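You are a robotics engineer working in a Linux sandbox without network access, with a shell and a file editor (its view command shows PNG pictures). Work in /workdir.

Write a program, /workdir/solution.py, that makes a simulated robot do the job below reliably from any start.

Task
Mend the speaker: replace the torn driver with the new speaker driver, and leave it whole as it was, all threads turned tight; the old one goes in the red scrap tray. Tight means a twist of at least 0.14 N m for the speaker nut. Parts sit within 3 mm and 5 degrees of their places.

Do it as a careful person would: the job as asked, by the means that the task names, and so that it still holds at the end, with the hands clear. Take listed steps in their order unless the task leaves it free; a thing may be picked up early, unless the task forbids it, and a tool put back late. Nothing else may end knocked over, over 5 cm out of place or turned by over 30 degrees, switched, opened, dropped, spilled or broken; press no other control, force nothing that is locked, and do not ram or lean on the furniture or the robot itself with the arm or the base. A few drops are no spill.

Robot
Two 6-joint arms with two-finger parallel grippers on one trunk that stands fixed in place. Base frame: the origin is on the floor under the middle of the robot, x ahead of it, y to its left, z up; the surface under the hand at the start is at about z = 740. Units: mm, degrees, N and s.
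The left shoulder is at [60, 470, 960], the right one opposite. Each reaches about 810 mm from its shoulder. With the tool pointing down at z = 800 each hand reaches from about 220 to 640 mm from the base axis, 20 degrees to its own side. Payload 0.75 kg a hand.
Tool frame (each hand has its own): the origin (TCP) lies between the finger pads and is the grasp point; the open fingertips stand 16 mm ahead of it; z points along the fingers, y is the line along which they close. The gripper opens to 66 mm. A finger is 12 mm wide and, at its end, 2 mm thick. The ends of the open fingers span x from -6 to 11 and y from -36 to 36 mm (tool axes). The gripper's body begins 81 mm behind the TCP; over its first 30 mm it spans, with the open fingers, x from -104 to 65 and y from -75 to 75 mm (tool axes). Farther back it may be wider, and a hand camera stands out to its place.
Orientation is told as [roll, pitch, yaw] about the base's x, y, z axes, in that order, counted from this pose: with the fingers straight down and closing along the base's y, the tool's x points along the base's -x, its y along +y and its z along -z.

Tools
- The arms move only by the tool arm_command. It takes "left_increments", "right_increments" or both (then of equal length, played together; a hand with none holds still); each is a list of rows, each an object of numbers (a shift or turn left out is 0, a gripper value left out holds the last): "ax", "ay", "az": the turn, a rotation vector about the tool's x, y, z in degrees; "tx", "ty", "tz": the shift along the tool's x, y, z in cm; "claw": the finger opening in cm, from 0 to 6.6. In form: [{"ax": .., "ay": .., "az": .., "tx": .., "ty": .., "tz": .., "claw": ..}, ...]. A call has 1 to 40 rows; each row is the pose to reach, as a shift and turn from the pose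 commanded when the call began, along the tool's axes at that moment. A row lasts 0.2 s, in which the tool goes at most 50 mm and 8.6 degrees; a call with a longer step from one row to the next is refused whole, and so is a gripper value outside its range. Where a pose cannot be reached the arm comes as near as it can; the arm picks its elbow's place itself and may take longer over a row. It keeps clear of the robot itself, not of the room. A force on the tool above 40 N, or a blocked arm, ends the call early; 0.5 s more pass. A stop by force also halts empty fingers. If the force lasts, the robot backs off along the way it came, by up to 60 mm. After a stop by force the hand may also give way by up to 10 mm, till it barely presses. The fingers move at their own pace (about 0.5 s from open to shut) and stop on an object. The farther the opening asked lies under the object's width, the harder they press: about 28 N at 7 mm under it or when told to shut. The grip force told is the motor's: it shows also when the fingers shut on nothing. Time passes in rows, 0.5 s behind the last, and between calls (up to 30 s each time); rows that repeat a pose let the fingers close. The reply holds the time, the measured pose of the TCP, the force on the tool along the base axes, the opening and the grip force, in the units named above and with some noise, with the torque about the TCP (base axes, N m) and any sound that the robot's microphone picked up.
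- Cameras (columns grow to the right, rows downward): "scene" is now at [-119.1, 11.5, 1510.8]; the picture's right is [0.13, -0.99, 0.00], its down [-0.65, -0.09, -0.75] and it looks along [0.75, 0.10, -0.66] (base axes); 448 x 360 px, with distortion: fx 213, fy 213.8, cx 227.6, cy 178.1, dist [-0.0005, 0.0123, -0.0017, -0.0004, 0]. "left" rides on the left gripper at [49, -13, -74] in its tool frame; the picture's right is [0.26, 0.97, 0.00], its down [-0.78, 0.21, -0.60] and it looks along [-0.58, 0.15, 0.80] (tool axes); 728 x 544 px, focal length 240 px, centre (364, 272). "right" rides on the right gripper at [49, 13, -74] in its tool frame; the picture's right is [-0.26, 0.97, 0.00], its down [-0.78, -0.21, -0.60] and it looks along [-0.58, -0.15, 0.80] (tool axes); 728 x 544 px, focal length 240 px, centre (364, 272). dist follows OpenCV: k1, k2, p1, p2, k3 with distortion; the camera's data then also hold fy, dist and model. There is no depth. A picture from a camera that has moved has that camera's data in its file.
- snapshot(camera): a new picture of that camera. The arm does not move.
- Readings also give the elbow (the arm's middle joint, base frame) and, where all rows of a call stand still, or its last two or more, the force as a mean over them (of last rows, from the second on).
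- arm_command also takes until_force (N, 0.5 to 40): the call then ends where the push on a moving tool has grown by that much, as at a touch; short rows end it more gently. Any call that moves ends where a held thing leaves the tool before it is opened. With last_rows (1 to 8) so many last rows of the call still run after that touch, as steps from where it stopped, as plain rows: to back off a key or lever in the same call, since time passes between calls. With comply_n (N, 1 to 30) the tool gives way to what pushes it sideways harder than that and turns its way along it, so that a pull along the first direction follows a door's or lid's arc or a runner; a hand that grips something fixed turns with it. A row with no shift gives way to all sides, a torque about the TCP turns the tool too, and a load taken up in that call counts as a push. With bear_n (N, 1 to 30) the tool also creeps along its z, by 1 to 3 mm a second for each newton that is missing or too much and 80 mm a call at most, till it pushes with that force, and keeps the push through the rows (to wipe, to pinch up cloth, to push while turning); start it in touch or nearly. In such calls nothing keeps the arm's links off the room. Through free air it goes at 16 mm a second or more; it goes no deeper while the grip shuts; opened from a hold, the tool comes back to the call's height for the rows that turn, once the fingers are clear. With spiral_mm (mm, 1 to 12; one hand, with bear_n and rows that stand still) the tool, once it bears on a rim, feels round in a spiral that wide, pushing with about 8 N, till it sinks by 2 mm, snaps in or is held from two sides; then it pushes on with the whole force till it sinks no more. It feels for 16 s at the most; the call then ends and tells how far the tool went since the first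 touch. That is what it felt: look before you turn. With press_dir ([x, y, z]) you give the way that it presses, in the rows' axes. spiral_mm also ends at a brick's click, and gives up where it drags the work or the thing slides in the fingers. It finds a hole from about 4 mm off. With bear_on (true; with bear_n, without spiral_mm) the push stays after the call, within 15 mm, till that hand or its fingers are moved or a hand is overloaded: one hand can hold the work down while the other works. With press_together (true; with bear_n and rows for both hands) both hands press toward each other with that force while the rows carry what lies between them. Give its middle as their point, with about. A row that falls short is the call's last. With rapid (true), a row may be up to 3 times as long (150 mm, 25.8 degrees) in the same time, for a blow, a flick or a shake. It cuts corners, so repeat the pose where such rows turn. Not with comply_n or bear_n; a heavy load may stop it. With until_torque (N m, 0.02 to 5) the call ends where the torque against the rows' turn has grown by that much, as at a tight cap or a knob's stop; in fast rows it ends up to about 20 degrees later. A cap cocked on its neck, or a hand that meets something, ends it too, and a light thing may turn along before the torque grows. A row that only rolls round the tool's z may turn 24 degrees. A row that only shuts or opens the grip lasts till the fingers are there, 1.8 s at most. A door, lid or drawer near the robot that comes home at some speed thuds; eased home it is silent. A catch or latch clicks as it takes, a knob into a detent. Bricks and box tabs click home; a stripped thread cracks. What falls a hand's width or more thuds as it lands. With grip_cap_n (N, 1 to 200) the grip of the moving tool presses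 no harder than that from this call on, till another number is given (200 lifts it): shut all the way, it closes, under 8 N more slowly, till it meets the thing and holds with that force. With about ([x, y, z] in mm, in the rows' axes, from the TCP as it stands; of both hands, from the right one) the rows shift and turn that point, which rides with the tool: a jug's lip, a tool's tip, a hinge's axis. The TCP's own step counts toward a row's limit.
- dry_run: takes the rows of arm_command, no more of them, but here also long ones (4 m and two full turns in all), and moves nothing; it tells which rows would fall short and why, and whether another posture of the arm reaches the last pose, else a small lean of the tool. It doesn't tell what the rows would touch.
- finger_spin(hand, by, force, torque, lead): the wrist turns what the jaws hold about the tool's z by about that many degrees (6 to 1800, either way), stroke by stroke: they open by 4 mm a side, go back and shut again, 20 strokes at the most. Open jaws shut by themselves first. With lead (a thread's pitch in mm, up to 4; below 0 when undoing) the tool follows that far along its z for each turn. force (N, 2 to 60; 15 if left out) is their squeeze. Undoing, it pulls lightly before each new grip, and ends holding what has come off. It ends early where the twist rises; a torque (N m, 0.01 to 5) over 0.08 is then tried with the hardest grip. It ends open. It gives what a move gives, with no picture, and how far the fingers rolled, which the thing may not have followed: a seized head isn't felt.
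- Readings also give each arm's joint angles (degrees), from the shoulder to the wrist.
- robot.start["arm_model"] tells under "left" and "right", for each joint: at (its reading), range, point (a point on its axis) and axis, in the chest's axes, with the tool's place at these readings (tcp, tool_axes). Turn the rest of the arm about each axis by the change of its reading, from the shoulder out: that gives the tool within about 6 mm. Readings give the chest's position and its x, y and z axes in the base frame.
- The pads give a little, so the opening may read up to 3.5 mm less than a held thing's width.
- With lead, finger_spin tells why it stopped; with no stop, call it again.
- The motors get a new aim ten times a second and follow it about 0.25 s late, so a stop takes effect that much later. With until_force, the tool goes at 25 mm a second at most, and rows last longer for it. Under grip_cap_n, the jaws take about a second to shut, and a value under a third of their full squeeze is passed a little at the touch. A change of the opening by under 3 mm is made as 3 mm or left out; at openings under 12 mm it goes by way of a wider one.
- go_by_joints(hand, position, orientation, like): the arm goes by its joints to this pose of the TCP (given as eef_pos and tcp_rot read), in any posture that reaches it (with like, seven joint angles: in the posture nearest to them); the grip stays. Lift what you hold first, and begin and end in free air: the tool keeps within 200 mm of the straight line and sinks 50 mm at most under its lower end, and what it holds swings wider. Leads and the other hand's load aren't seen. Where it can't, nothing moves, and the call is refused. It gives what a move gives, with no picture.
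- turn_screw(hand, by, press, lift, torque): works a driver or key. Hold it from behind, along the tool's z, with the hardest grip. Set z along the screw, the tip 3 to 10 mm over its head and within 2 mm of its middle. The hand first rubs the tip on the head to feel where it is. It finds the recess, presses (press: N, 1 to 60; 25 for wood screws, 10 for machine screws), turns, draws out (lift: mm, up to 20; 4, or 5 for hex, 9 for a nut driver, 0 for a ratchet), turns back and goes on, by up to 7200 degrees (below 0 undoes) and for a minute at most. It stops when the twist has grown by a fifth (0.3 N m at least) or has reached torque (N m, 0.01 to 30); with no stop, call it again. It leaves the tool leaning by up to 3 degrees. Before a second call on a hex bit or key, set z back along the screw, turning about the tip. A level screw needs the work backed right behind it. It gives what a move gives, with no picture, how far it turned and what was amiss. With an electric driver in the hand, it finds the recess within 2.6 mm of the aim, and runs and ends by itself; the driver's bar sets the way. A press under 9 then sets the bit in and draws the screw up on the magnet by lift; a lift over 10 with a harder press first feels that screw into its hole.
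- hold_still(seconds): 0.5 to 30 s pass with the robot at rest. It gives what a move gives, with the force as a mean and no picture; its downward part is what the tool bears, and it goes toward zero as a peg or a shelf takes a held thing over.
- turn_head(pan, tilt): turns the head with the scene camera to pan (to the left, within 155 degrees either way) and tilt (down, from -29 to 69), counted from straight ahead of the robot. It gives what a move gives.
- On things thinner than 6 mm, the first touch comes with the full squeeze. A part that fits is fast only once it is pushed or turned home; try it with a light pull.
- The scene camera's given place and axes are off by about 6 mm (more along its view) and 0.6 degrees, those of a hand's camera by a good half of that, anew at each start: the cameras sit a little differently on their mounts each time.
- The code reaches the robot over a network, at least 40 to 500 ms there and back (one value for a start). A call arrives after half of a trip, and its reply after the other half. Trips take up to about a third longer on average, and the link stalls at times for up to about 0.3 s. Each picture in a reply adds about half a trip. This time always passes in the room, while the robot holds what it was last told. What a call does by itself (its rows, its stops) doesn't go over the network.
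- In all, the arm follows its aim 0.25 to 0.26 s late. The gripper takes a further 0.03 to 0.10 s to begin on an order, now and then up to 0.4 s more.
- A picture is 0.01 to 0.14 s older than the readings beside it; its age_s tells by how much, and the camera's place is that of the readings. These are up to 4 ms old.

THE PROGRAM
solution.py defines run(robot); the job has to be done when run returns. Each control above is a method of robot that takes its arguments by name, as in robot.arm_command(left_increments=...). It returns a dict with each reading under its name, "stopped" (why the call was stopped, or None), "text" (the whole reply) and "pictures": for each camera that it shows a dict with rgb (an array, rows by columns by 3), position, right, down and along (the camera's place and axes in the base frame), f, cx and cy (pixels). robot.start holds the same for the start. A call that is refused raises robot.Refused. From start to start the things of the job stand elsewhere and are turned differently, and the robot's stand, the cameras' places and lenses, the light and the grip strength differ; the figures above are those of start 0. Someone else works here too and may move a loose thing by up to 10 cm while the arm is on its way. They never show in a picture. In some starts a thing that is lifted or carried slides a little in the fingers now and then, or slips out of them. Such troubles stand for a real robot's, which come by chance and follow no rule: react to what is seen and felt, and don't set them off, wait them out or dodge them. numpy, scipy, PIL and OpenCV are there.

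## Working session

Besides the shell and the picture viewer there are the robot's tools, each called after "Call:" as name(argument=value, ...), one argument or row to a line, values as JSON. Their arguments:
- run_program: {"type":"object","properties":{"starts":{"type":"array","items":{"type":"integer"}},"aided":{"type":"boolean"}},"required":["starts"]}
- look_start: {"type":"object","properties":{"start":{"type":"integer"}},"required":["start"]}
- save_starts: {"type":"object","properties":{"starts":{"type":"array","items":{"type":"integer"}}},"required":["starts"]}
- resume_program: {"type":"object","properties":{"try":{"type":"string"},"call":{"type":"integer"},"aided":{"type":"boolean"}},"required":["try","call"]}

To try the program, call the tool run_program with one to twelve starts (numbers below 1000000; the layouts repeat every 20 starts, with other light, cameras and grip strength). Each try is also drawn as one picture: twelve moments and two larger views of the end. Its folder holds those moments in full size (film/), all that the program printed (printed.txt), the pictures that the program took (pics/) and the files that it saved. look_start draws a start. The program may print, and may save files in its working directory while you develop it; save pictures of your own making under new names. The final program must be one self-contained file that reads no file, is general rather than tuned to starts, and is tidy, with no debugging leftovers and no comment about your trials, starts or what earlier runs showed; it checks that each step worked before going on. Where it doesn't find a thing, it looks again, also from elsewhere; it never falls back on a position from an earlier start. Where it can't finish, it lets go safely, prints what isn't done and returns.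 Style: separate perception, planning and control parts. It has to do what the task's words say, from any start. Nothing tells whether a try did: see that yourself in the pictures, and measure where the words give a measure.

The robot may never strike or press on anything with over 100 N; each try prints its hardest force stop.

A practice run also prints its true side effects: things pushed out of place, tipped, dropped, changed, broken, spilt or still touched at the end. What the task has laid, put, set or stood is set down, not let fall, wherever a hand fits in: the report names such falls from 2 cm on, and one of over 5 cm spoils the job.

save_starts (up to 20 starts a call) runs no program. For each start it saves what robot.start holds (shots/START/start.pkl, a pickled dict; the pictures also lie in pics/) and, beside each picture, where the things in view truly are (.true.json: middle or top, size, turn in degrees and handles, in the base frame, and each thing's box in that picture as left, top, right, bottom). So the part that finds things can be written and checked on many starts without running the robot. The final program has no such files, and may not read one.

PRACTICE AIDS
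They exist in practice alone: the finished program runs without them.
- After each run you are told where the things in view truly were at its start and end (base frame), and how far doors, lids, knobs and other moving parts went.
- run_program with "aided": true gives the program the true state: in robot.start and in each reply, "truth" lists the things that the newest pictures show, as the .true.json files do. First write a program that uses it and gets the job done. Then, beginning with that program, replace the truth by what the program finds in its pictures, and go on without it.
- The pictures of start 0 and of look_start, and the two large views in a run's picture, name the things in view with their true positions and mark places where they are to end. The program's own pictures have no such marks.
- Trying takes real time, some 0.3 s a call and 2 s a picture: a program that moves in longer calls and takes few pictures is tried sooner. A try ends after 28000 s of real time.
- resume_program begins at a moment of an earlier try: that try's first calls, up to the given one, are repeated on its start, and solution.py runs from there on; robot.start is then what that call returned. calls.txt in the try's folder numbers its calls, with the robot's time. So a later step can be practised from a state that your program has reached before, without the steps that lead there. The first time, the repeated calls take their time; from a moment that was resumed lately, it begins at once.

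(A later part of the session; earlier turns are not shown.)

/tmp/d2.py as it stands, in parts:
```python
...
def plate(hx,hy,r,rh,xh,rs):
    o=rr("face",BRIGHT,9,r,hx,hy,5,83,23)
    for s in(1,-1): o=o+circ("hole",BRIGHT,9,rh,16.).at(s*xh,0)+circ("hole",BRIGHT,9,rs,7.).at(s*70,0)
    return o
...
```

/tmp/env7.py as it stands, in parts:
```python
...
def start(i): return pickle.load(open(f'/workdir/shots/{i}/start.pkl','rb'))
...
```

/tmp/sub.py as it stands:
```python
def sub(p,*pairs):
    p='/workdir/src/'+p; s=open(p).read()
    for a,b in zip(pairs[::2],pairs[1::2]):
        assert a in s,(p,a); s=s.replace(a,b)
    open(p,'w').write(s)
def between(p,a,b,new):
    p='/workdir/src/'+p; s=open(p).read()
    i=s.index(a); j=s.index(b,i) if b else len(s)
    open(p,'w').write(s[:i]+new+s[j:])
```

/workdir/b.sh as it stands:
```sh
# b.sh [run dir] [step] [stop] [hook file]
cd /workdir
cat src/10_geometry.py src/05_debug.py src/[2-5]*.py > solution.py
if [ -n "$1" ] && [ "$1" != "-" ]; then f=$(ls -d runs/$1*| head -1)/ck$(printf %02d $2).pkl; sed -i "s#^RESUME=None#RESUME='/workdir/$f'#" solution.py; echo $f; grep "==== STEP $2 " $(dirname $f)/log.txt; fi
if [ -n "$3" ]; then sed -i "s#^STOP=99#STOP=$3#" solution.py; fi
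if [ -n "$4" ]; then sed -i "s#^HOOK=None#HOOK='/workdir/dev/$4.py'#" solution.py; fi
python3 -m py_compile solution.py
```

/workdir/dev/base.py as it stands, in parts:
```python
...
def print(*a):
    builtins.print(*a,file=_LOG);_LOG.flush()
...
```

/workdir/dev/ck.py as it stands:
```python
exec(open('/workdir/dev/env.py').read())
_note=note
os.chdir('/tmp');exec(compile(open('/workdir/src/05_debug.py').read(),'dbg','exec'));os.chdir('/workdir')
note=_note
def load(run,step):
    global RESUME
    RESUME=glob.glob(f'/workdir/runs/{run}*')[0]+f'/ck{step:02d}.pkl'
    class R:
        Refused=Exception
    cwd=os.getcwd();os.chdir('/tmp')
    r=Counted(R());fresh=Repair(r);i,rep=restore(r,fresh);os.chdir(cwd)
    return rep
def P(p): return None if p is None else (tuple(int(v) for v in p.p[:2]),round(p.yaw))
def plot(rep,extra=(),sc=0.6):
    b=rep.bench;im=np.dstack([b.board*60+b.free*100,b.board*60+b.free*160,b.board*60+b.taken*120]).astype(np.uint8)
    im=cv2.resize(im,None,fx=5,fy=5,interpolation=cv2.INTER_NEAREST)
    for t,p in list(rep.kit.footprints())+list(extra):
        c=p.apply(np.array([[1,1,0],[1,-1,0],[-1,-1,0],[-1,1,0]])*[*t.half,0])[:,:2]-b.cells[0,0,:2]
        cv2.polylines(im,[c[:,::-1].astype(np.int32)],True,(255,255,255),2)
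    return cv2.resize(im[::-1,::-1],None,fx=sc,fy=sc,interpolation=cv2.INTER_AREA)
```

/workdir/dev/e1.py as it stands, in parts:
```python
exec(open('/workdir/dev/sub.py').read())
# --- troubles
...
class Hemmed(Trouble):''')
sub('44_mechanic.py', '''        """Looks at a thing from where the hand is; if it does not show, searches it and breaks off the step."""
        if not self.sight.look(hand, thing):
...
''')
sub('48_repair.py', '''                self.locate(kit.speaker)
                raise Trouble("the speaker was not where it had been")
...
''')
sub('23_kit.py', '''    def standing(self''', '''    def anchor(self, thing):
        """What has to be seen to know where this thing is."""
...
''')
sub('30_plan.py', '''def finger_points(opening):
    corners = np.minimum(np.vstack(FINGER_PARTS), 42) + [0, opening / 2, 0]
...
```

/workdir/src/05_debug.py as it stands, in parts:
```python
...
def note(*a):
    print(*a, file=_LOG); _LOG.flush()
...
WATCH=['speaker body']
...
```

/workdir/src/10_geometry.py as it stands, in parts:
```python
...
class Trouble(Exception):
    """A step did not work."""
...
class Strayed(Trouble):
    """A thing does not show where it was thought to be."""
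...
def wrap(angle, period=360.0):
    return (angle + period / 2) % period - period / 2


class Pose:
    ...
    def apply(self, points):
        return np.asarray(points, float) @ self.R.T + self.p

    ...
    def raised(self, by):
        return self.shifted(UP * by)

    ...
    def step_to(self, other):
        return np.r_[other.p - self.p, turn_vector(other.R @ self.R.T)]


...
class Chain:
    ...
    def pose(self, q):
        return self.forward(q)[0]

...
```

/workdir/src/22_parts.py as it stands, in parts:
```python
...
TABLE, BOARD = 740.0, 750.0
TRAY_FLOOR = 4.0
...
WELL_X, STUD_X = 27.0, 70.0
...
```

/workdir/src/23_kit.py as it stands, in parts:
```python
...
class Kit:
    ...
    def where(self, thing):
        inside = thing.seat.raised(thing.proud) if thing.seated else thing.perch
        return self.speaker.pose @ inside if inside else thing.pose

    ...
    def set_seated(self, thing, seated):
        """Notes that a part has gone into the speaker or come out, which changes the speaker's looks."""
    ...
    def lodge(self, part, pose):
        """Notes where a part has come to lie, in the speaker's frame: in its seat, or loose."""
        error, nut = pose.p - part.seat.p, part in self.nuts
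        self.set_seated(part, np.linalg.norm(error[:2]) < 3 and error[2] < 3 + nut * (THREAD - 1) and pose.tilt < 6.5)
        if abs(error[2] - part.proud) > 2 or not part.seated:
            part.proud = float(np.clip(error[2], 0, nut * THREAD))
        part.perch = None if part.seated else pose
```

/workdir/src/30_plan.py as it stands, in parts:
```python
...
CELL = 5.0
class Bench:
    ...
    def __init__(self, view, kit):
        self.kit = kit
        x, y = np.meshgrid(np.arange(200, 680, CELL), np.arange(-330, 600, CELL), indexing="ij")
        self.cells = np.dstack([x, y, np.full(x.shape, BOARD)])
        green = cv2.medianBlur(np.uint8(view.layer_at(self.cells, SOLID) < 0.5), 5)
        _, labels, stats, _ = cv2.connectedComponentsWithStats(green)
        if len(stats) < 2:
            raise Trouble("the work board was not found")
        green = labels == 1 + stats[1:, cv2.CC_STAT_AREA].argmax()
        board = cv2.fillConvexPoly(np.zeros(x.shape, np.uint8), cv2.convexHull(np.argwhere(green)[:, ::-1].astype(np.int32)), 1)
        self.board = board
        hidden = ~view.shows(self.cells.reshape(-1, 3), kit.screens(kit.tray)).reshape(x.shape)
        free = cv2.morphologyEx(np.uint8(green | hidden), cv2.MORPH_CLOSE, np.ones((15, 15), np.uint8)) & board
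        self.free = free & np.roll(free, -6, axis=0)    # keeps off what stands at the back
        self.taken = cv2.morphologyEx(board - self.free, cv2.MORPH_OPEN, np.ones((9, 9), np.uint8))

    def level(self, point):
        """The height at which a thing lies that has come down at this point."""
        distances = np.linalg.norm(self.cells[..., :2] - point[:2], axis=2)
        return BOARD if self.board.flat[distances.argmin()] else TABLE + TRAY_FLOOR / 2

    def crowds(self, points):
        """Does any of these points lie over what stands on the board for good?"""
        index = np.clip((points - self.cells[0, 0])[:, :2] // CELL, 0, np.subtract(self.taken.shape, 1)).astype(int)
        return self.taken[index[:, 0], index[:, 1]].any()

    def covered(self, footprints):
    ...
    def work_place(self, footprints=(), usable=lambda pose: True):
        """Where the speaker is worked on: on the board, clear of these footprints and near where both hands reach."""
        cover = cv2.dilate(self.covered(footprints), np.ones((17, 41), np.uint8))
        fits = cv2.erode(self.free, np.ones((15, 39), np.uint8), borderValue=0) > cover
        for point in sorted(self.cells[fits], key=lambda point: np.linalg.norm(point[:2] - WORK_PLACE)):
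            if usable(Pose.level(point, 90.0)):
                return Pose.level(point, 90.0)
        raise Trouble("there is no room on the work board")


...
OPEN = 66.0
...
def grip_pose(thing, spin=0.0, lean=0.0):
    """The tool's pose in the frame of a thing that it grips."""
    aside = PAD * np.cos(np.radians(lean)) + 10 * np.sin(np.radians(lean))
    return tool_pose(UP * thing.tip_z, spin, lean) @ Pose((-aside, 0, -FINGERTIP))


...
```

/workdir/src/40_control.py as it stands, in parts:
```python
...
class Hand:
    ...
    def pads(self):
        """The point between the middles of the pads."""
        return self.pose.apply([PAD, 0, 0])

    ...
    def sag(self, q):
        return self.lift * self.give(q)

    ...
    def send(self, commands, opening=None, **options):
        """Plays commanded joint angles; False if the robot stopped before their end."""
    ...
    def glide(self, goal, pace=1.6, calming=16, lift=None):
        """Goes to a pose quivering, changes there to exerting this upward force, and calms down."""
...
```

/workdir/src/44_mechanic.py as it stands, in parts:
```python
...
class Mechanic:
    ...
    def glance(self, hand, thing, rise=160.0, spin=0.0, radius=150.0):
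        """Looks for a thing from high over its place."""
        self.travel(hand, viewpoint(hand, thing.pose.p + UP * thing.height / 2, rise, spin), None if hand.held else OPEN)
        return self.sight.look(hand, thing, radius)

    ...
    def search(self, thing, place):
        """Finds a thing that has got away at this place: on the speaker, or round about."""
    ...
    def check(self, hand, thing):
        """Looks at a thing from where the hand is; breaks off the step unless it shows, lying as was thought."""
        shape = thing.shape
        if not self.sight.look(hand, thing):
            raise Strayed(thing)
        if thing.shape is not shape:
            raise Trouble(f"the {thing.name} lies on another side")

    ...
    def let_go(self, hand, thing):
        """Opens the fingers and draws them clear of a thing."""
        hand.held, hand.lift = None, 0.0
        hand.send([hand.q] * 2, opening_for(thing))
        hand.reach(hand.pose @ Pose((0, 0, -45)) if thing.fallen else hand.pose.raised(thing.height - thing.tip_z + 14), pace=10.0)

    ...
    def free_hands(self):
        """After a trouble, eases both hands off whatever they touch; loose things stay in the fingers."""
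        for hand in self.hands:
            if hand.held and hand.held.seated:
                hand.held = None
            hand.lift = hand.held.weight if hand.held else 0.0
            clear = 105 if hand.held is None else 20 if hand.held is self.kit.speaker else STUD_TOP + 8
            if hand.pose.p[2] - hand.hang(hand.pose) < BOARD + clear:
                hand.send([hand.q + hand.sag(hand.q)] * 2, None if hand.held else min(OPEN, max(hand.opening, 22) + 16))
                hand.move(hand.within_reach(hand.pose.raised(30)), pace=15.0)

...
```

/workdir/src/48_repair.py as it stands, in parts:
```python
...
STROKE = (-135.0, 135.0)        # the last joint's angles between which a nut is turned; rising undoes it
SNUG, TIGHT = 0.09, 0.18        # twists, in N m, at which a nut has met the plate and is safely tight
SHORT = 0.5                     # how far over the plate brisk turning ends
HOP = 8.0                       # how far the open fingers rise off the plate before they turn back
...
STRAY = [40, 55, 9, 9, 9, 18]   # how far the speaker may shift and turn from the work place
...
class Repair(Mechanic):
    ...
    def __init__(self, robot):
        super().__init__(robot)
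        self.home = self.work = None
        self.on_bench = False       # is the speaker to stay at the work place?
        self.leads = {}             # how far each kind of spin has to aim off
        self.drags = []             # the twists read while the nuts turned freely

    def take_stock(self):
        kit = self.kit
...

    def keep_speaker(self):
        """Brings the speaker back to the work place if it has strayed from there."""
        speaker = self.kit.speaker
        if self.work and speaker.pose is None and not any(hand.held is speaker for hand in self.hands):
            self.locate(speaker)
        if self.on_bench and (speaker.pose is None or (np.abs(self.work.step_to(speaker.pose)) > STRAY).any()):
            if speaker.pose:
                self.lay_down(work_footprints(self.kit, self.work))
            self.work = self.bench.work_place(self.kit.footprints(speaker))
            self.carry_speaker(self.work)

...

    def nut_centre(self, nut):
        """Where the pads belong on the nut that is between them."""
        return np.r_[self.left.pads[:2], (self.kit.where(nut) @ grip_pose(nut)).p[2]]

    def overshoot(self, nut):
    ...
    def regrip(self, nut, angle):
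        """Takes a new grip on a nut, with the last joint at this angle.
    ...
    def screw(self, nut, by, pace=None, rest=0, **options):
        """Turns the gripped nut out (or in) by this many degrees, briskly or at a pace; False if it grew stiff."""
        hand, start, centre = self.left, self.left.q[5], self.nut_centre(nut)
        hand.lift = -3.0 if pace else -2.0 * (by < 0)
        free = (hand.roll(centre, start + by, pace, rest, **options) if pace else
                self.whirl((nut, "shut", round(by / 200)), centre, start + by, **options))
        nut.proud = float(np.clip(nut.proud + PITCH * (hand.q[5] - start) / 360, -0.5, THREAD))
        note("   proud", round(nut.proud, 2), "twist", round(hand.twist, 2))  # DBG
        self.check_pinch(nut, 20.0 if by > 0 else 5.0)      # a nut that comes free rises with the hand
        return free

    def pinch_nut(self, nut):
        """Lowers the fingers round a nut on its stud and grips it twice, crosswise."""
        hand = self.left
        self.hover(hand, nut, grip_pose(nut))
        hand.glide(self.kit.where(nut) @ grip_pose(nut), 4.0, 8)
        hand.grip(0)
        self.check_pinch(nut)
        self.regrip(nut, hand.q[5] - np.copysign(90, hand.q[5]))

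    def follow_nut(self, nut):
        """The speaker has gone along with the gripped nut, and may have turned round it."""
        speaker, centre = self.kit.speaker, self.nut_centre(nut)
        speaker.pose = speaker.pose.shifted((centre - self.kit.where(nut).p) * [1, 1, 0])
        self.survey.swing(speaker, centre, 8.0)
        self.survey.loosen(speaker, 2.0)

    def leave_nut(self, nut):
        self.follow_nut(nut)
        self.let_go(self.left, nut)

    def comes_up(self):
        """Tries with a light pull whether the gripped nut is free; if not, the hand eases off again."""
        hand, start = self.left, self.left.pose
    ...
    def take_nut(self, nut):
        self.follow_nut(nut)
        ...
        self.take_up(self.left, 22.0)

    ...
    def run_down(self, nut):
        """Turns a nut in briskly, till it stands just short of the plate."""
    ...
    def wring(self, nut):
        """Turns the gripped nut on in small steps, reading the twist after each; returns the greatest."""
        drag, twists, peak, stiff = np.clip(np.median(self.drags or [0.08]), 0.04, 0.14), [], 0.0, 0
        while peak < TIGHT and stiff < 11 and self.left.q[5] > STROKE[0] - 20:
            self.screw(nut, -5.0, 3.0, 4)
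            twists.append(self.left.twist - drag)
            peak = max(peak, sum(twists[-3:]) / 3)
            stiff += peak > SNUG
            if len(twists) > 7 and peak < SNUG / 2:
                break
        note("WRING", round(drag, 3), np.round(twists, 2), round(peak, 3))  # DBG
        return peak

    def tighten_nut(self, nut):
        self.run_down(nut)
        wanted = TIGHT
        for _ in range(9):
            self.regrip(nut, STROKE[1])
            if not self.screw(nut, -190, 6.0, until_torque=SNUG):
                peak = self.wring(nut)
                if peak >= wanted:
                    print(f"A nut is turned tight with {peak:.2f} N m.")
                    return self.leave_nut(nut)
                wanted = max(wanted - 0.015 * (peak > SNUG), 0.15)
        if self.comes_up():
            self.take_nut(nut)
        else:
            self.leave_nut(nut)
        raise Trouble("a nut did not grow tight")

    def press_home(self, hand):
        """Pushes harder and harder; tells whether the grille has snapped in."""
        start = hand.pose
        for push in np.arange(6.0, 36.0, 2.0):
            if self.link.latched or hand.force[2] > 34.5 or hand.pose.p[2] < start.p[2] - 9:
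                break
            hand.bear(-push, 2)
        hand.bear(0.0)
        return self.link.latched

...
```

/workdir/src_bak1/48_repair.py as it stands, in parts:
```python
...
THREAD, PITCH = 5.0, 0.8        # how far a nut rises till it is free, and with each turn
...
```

```bash
cd /workdir; cat > dev/phase.py <<'E'
import re,glob,sys,numpy as np
for d in sorted(sum((glob.glob(f'/workdir/runs/{p}*') for p in sys.argv[1:]),[])):
    step=None;start={};last={};cur={};z0={}
    for l in open(d+'/log.txt'):
        m=re.match(r'==== STEP (\d+)',l)
        if m: step=int(m.group(1))
        if step not in(11,12,13) or not l.startswith('  l #'): continue
        p=np.array(re.search(r'p=\[([^\]]*)\]',l).group(1).split(),float)
        N=[tuple(map(float,x)) for x in re.findall(r'<nut ([-\d.]+) ([-\d.]+) ([-\d.]+) y([-\d.]+)',l)];b=re.search(r'<body (\S+) (\S+) \S+ y([-\d.]+)',l)
        if not b: continue
        for n in N:
            r=np.hypot(n[0]-float(b.group(1)),n[1]-float(b.group(2)))
            if abs(r-70)<4 and n[2]>824 and n[2]<836:
                k=n[1]>float(b.group(2));a=(n[3]-float(b.group(3))+180)%360-180
                if 'rapid' in l and k in cur and k not in start and np.hypot(n[0]-p[0],n[1]-p[1])<20: start[k]=cur[k]
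                cur[k]=(a,n[2]);last[k]=a
    print(d[-8:],[(round((start[k][0]-last[k])%360),start[k][1]) if k in start else None for k in (False,True)])
E
python3 dev/phase.py 036 034 033
```

```text
_start29 [(311, 831.0), (113, 831.0)]
_start48 [(328, 831.0), (101, 831.0)]
_start60 [(349, 831.0), (79, 831.0)]
_start63 [None, None]
_start66 [None, None]
_start69 [(346, 831.0), (80, 831.0)]
_start70 [None, None]
_start71 [(345, 831.0), (79, 831.0)]
_start74 [(346, 831.0), (78, 831.0)]
_start75 [(344, 831.0), (78, 831.0)]
_start76 [(356, 831.0), (80, 831.0)]
_start78 [(18, 831.0), (66, 831.0)]
_start60 [(359, 831.0), (77, 831.0)]
_start63 [(287, 831.0), (129, 831.0)]
_start66 [(23, 831.0), (81, 831.0)]
_start69 [(351, 831.0), (84, 831.0)]
_start70 [(21, 831.0), (76, 831.0)]
_start81 [(323, 831.0), (108, 831.0)]
_start82 [(329, 831.0), (97, 831.0)]
_start84 [(22, 831.0), (82, 831.0)]
_start85 [None, None]
_start87 [(10, 831.0), (64, 831.0)]
_start92 [(352, 831.0), (75, 831.0)]
_start93 [None, None]
start105 [(309, 831.0), (105, 831.0)]
start107 [(346, 831.0), (77, 831.0)]
start108 [(15, 831.0), (88, 831.0)]
start110 [(346, 831.0), (72, 831.0)]
start111 [(227, 831.0), (118, 831.0)]
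start113 [(26, 831.0), (78, 831.0)]
start114 [(352, 831.0), (75, 831.0)]
start115 [None, None]
start116 [(281, 831.0), (123, 831.0)]
start117 [(348, 831.0), (79, 831.0)]
start118 [(228, 831.0), (61, 831.0)]
start119 [(18, 831.0), (64, 831.0)]
```

```bash
cd /workdir; cat > dev/hcurve.py <<'E'
WATCH[1:]=['speaker nut','driver clamp']
n1,n2=kit.nuts;h=repair.left
def rel(nut):
    T=robot.last.get('truth') or []
    b=[t for t in T if t['name']=='speaker body'];N=[t for t in T if t['name']=='speaker nut' and np.hypot(*(np.array(t['centre'][:2])-h.pose.p[:2]))<25]
    return round(wrap(N[0]['yaw']-b[0]['yaw'],360)) if b and N else None
def curve(tag,nut,n,by):
    out=[f"{rel(nut)}"]
    for _ in range(n):
        repair.screw(nut,by,3.0,6);out.append(f"{rel(nut)}:{round(100*h.twist)}")
    note("CURVE",tag,' '.join(out))
try:
    repair.pinch_nut(n1);repair.regrip(n1,0)
    curve('a undo n1',n1,20,4);curve('b tighten n1',n1,32,-4)
    repair.leave_nut(n1);repair.check(h,kit.speaker)
    repair.pinch_nut(n2);repair.regrip(n2,-135)
    curve('c undo n2',n2,12,4);repair.screw(n2,200);repair.regrip(n2,-135);repair.screw(n2,270);note("CURVE n2 at",rel(n2))
    repair.leave_nut(n2);repair.check(h,kit.speaker)
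    repair.pinch_nut(n1);repair.regrip(n1,100)
    curve('d further n1',n1,25,-4);repair.regrip(n1,0);curve('e undo n1',n1,22,4);curve('f tighten n1',n1,34,-4)
    repair.leave_nut(n1);repair.check(h,kit.speaker)
    repair.pinch_nut(n2);repair.regrip(n2,135);repair.screw(n2,-270);repair.regrip(n2,135)
    curve('g tighten n2',n2,40,-6);repair.regrip(n2,135);curve('h tighten n2',n2,25,-5)
    repair.leave_nut(n2)
except Exception: note(traceback.format_exc())
E
sh b.sh 036_start117 4 3 hcurve
```

```text
runs/036_start117/ck04.pkl
==== STEP 4 taking the first nut off call 93 real 430 cpu 28
```

Call:
resume_program(
  try="036_start117",
  call=93,
  aided=true,
)

```text
start 117: the program ran to its end; ended at 929 s after 295 calls; force stops 0; side effects: none; picture: runs/037_start117/film.png
truly, at the start (base frame, mm): speaker body middle [507.0, 185.0, 789.0], turned -58.0 degrees; speaker driver middle [583.0, 17.0, 763.0], turned -85.0 degrees; speaker grille middle [507.0, 185.0, 817.0], turned -58.0 degrees; red scrap tray top [589.0, -324.0, 744.0], turned -87.0 degrees; work board middle [547.0, 97.0, 745.0], turned -86.0 degrees; speaker leaflet middle [720.0, 108.0, 883.0], turned -86.0 degrees
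truly, at the end (base frame, mm): speaker body middle [333.0, 88.0, 789.0], turned -100.0 degrees; speaker driver middle [338.0, 114.0, 798.0], turned -101.0 degrees; speaker driver middle [474.0, 66.0, 763.0], turned -85.0 degrees; driver clamp middle [334.0, 88.0, 815.0], turned -101.0 degrees; speaker nut middle [346.0, 157.0, 826.0], turned -57.0 degrees; speaker nut middle [320.0, 19.0, 826.0], turned 132.0 degrees; speaker grille middle [549.0, 147.0, 771.0], turned -90.0 degrees; torn driver middle [328.0, 61.0, 798.0], turned -100.0 degrees; red scrap tray top [589.0, -324.0, 744.0], turned -87.0 degrees; work board middle [547.0, 98.0, 745.0], turned -86.0 degrees; speaker leaflet middle [720.0, 109.0, 883.0], turned -86.0 degrees; scrap tray middle [589.0, -324.0, 750.0], turned -87.0 degrees
The speaker is mended and the torn driver lies in the scrap tray.
```

```bash
cd /workdir; grep -A8 'Traceback' runs/037_start117/log.txt; grep CURVE runs/037_start117/log.txt
```

```text
Traceback (most recent call last):
  File "<string>", line 23, in <module>
  File "<string>", line 10, in curve
  File "solution.py", line 2197, in screw
    self.check_pinch(nut, 20.0 if by > 0 else 5.0)      # a nut that comes free rises with the hand
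    ~~~~~~~~~~~~~~~~^^^^^^^^^^^^^^^^^^^^^^^^^^^^^^
  File "solution.py", line 2162, in check_pinch
    raise Trouble("the fingers did not hold the nut")
<run_path>.Trouble: the fingers did not hold the nut
CURVE a undo n1 0 3:-16 6:-16 10:-14 13:-15 16:-15 20:-11 23:-7 27:-12 30:-11 35:-10 38:-9 41:-12 45:-11 48:-6 52:-9 55:-7 59:-4 63:-7 66:-11 70:-7
CURVE b tighten n1 70 66:8 63:10 61:10 58:12 54:14 51:13 47:11 44:11 40:6 37:11 33:6 30:14 27:11 23:12 20:12 17:11 15:11 12:12 9:14 6:14 4:21 1:21 0:15 0:6 0:14 -2:18 -5:13 -8:20 -11:22 -14:23 -17:26 -19:15
CURVE c undo n2 0 3:-23 6:-18 9:-17 13:-13 16:-15 20:-9 23:-11 27:-10 30:-12 34:-11 37:-10 41:-8
CURVE n2 at 149
CURVE d further n1 -16 -20:7 -23:8 -26:5 -29:11 -33:4 -36:5 -38:-2 -42:5 -45:2 -49:5 -52:4 -55:8 -58:5 -60:3 -63:12 -65:10 -68:9 -71:7 -74:2 -78:3 -80:5 -83:9 -86:10 -90:9 -93:10
CURVE e undo n1 -92 -88:-5 -85:-13 -81:-10 -78:-12 -74:-8 -70:-11 -66:-6 -63:-9 -59:-7 -56:-9 -52:-9 -48:-3 -44:-6 -41:-13 -37:-7 -33:-7 -29:-2 -26:-11 -22:-8 -19:-12 -15:-9 -12:-4
CURVE f tighten n1 -12 -15:7 -18:7 -22:7 -25:7 -29:9 -33:7 -35:6 -39:8 -42:7 -45:15 -49:7 -53:10 -56:8 -59:10 -62:11 -66:10 -69:12 -72:10 -76:8 -80:12 -83:10 -86:14 -89:9 -93:10 -97:14 -100:8 -104:14 -107:12 -110:13 -114:13 -117:10 -120:13 -124:10 -127:8
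CURVE g tighten n2 -123 -128:9 -134:8 -139:11 -145:6 -150:6 -157:7 -162:13 -168:7 -173:11 -179:5 175:8 170:9 165:12 159:10 154:6 148:10 142:8 137:15 132:14 127:10 122:12 116:8 111:15 106:11 100:11 95:9 89:11 84:10 79:18 74:17 69:17 64:16 63:9 63:11 63:9 62:13 57:19 53:22 49:24 47:30
```

```bash
cd /workdir; cat > dev/p36.py <<'E'
exec(open('/workdir/dev/sub.py').read())
sub('44_mechanic.py',
'''                hand.send([hand.q + hand.sag(hand.q)] * 2, None if hand.held else min(OPEN, max(hand.opening, 22) + 16))
''','''                opening = hand.opening + 16 if hand.opening > 8 else 13.0      # shut fingers may stand inside a part
                hand.send([hand.q + hand.sag(hand.q)] * 2, None if hand.held else opening)
''')
sub('23_kit.py',
'''        self.set_seated(part, np.linalg.norm(error[:2]) < 3 and error[2] < 3 + nut * (THREAD - 1) and pose.tilt < 6.5)
''','''        aside, above, tilt = (6.0, THREAD + 2, 25.0) if nut else (3.0, 3.0, 6.5)
        self.set_seated(part, np.linalg.norm(error[:2]) < aside and error[2] < above and pose.tilt < tilt)
''')
sub('30_plan.py',
'''        self.board = board
''','''        self.inset = CELL * distance_transform_edt(np.pad(board, 1))[1:-1, 1:-1]     # from the board's edge
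''',
'''    def level(self, point):
        """The height at which a thing lies that has come down at this point."""
        distances = np.linalg.norm(self.cells[..., :2] - point[:2], axis=2)
        return BOARD if self.board.flat[distances.argmin()] else TABLE + TRAY_FLOOR / 2

    def crowds(self, points):
        """Does any of these points lie over what stands on the board for good?"""
        index = np.clip((points - self.cells[0, 0])[:, :2] // CELL, 0, np.subtract(self.taken.shape, 1)).astype(int)
        return self.taken[index[:, 0], index[:, 1]].any()
''','''    def under(self, points):
        """The index of the cell under each of these points."""
        index = np.round((points - self.cells[0, 0])[..., :2] / CELL)
        return tuple(np.clip(index, 0, np.subtract(self.free.shape, 1)).astype(int).T)

    def level(self, point):
        """The height at which a thing lies that has come down at this point."""
        return BOARD if self.inset[self.under(point)] else TABLE + TRAY_FLOOR / 2

    def crowds(self, points):
        """Does any of these points lie over what stands on the board for good?"""
        return self.taken[self.under(points)].any()

    def bears(self, pose):
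        """With the speaker at this pose, are both its studs well over the board?"""
        return self.inset[self.under(pose.apply([[-STUD_X, 0, 0], [STUD_X, 0, 0]]))].min() >= 20
''',
'np.ones((15, 39), np.uint8), borderValue=0','np.ones((19, 39), np.uint8), borderValue=0')
sub('48_repair.py',
'''SNUG, TIGHT = 0.09, 0.18        # twists, in N m, at which a nut has met the plate and is safely tight
''','''SNUG, TIGHT, AMPLE = 0.09, 0.15, 0.22   # twists, in N m, at which a nut has met the plate, is tight and is amply so
''',
'''        self.drags = []             # the twists read while the nuts turned freely
''','''        self.drags = []             # the twists read while the nuts turned freely
        self.peaks = {nut: [] for nut in self.kit.nuts}     # the greatest twist of each go at tightening a nut
''',
'''    def keep_speaker(self):
''','''    def speaker_astray(self):
        pose = self.kit.speaker.pose
        return pose is None or (np.abs(self.work.step_to(pose)) > STRAY).any() or not self.bench.bears(pose)

    def keep_speaker(self):
''',
'''        if self.on_bench and (speaker.pose is None or (np.abs(self.work.step_to(speaker.pose)) > STRAY).any()):
''','''        if self.on_bench and self.speaker_astray():
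''',
'''    def nut_centre(self, nut):
        """Where the pads belong on the nut that is between them."""
        return np.r_[self.left.pads[:2], (self.kit.where(nut) @ grip_pose(nut)).p[2]]
''','''    def nut_grip(self, nut):
        """The tool's pose round a nut on its stud, with the fingertips clear of the plate."""
        return (self.kit.where(nut) @ grip_pose(nut)).raised(max(1.5 - nut.proud, 0.0))

    def nut_centre(self, nut):
        """Where the pads belong on the nut that is between them."""
        return np.r_[self.left.pads[:2], self.nut_grip(nut).p[2]]
''',
'''PITCH * (hand.q[5] - start) / 360, -0.5, THREAD))''','''PITCH * (hand.q[5] - start) / 360, 0.0, THREAD))''',
'''        hand.glide(self.kit.where(nut) @ grip_pose(nut), 4.0, 8)
''','''        hand.glide(self.nut_grip(nut), 4.0, 8)
''',
'''    def leave_nut(self, nut):
        self.follow_nut(nut)
        self.let_go(self.left, nut)
''','''    def leave_nut(self, nut):
        self.follow_nut(nut)
        self.let_go(self.left, nut)
        if not self.glance(self.left, self.kit.speaker, 110.0):
            raise Strayed(self.kit.speaker)
''',
'''        while peak < TIGHT and stiff < 11''','''        while peak < AMPLE and stiff < 11''')
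between('48_repair.py','    def tighten_nut','    def press_home','''    def is_tight(self, nut):
        """The twist reads roughly and the fingers slip at times, so it takes several stiff goes to be sure."""
        peaks = np.array(self.peaks[nut] + [0.0])
        return peaks.max() >= TIGHT and np.clip(peaks - 0.11, 0.0, 0.1).sum() >= 0.17

    def tighten_nut(self, nut):
        if not self.is_tight(nut):
            self.run_down(nut)
            for _ in range(10):
                self.regrip(nut, STROKE[1])
                if not self.screw(nut, -190, 6.0, until_torque=SNUG):
                    self.peaks[nut].append(self.wring(nut))
                self.follow_nut(nut)
                if self.is_tight(nut) or self.speaker_astray():
                    break
            if max(self.peaks[nut] + [0.0]) < SNUG and self.comes_up():
                self.take_nut(nut)
            else:
                self.leave_nut(nut)
        if not self.is_tight(nut):
            raise Trouble("a nut did not grow tight")
        print(f"A nut is turned tight with {max(self.peaks[nut]):.2f} N m.")

''')
E
python3 dev/p36.py; head -20 src/10_geometry.py; grep -n '\.board\b' src/* dev/plancheck*.py dev/ck.py dev/swingcheck.py
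```

```text
"""Mend the speaker: open it, swap the torn driver for the new one and close it again.

Units are mm, degrees, N and s; places are in the robot's base frame.
"""
import re

import cv2
import numpy as np
from scipy.optimize import least_squares
from scipy.spatial import ConvexHull
from scipy.spatial.transform import Rotation

# =============================================================================
# Geometry
# =============================================================================

UP = np.array([0.0, 0.0, 1.0])
TOOL_DOWN = np.diag([-1.0, 1.0, -1.0])


src/05_debug.py:62:    if r.bench and not hasattr(r.bench,'taken'): r.bench.taken=cv2.morphologyEx(r.bench.board-r.bench.free,cv2.MORPH_OPEN,np.ones((9,9),np.uint8))
dev/ck.py:15:    b=rep.bench;im=np.dstack([b.board*60+b.free*100,b.board*60+b.free*160,b.board*60+b.taken*120]).astype(np.uint8)
```

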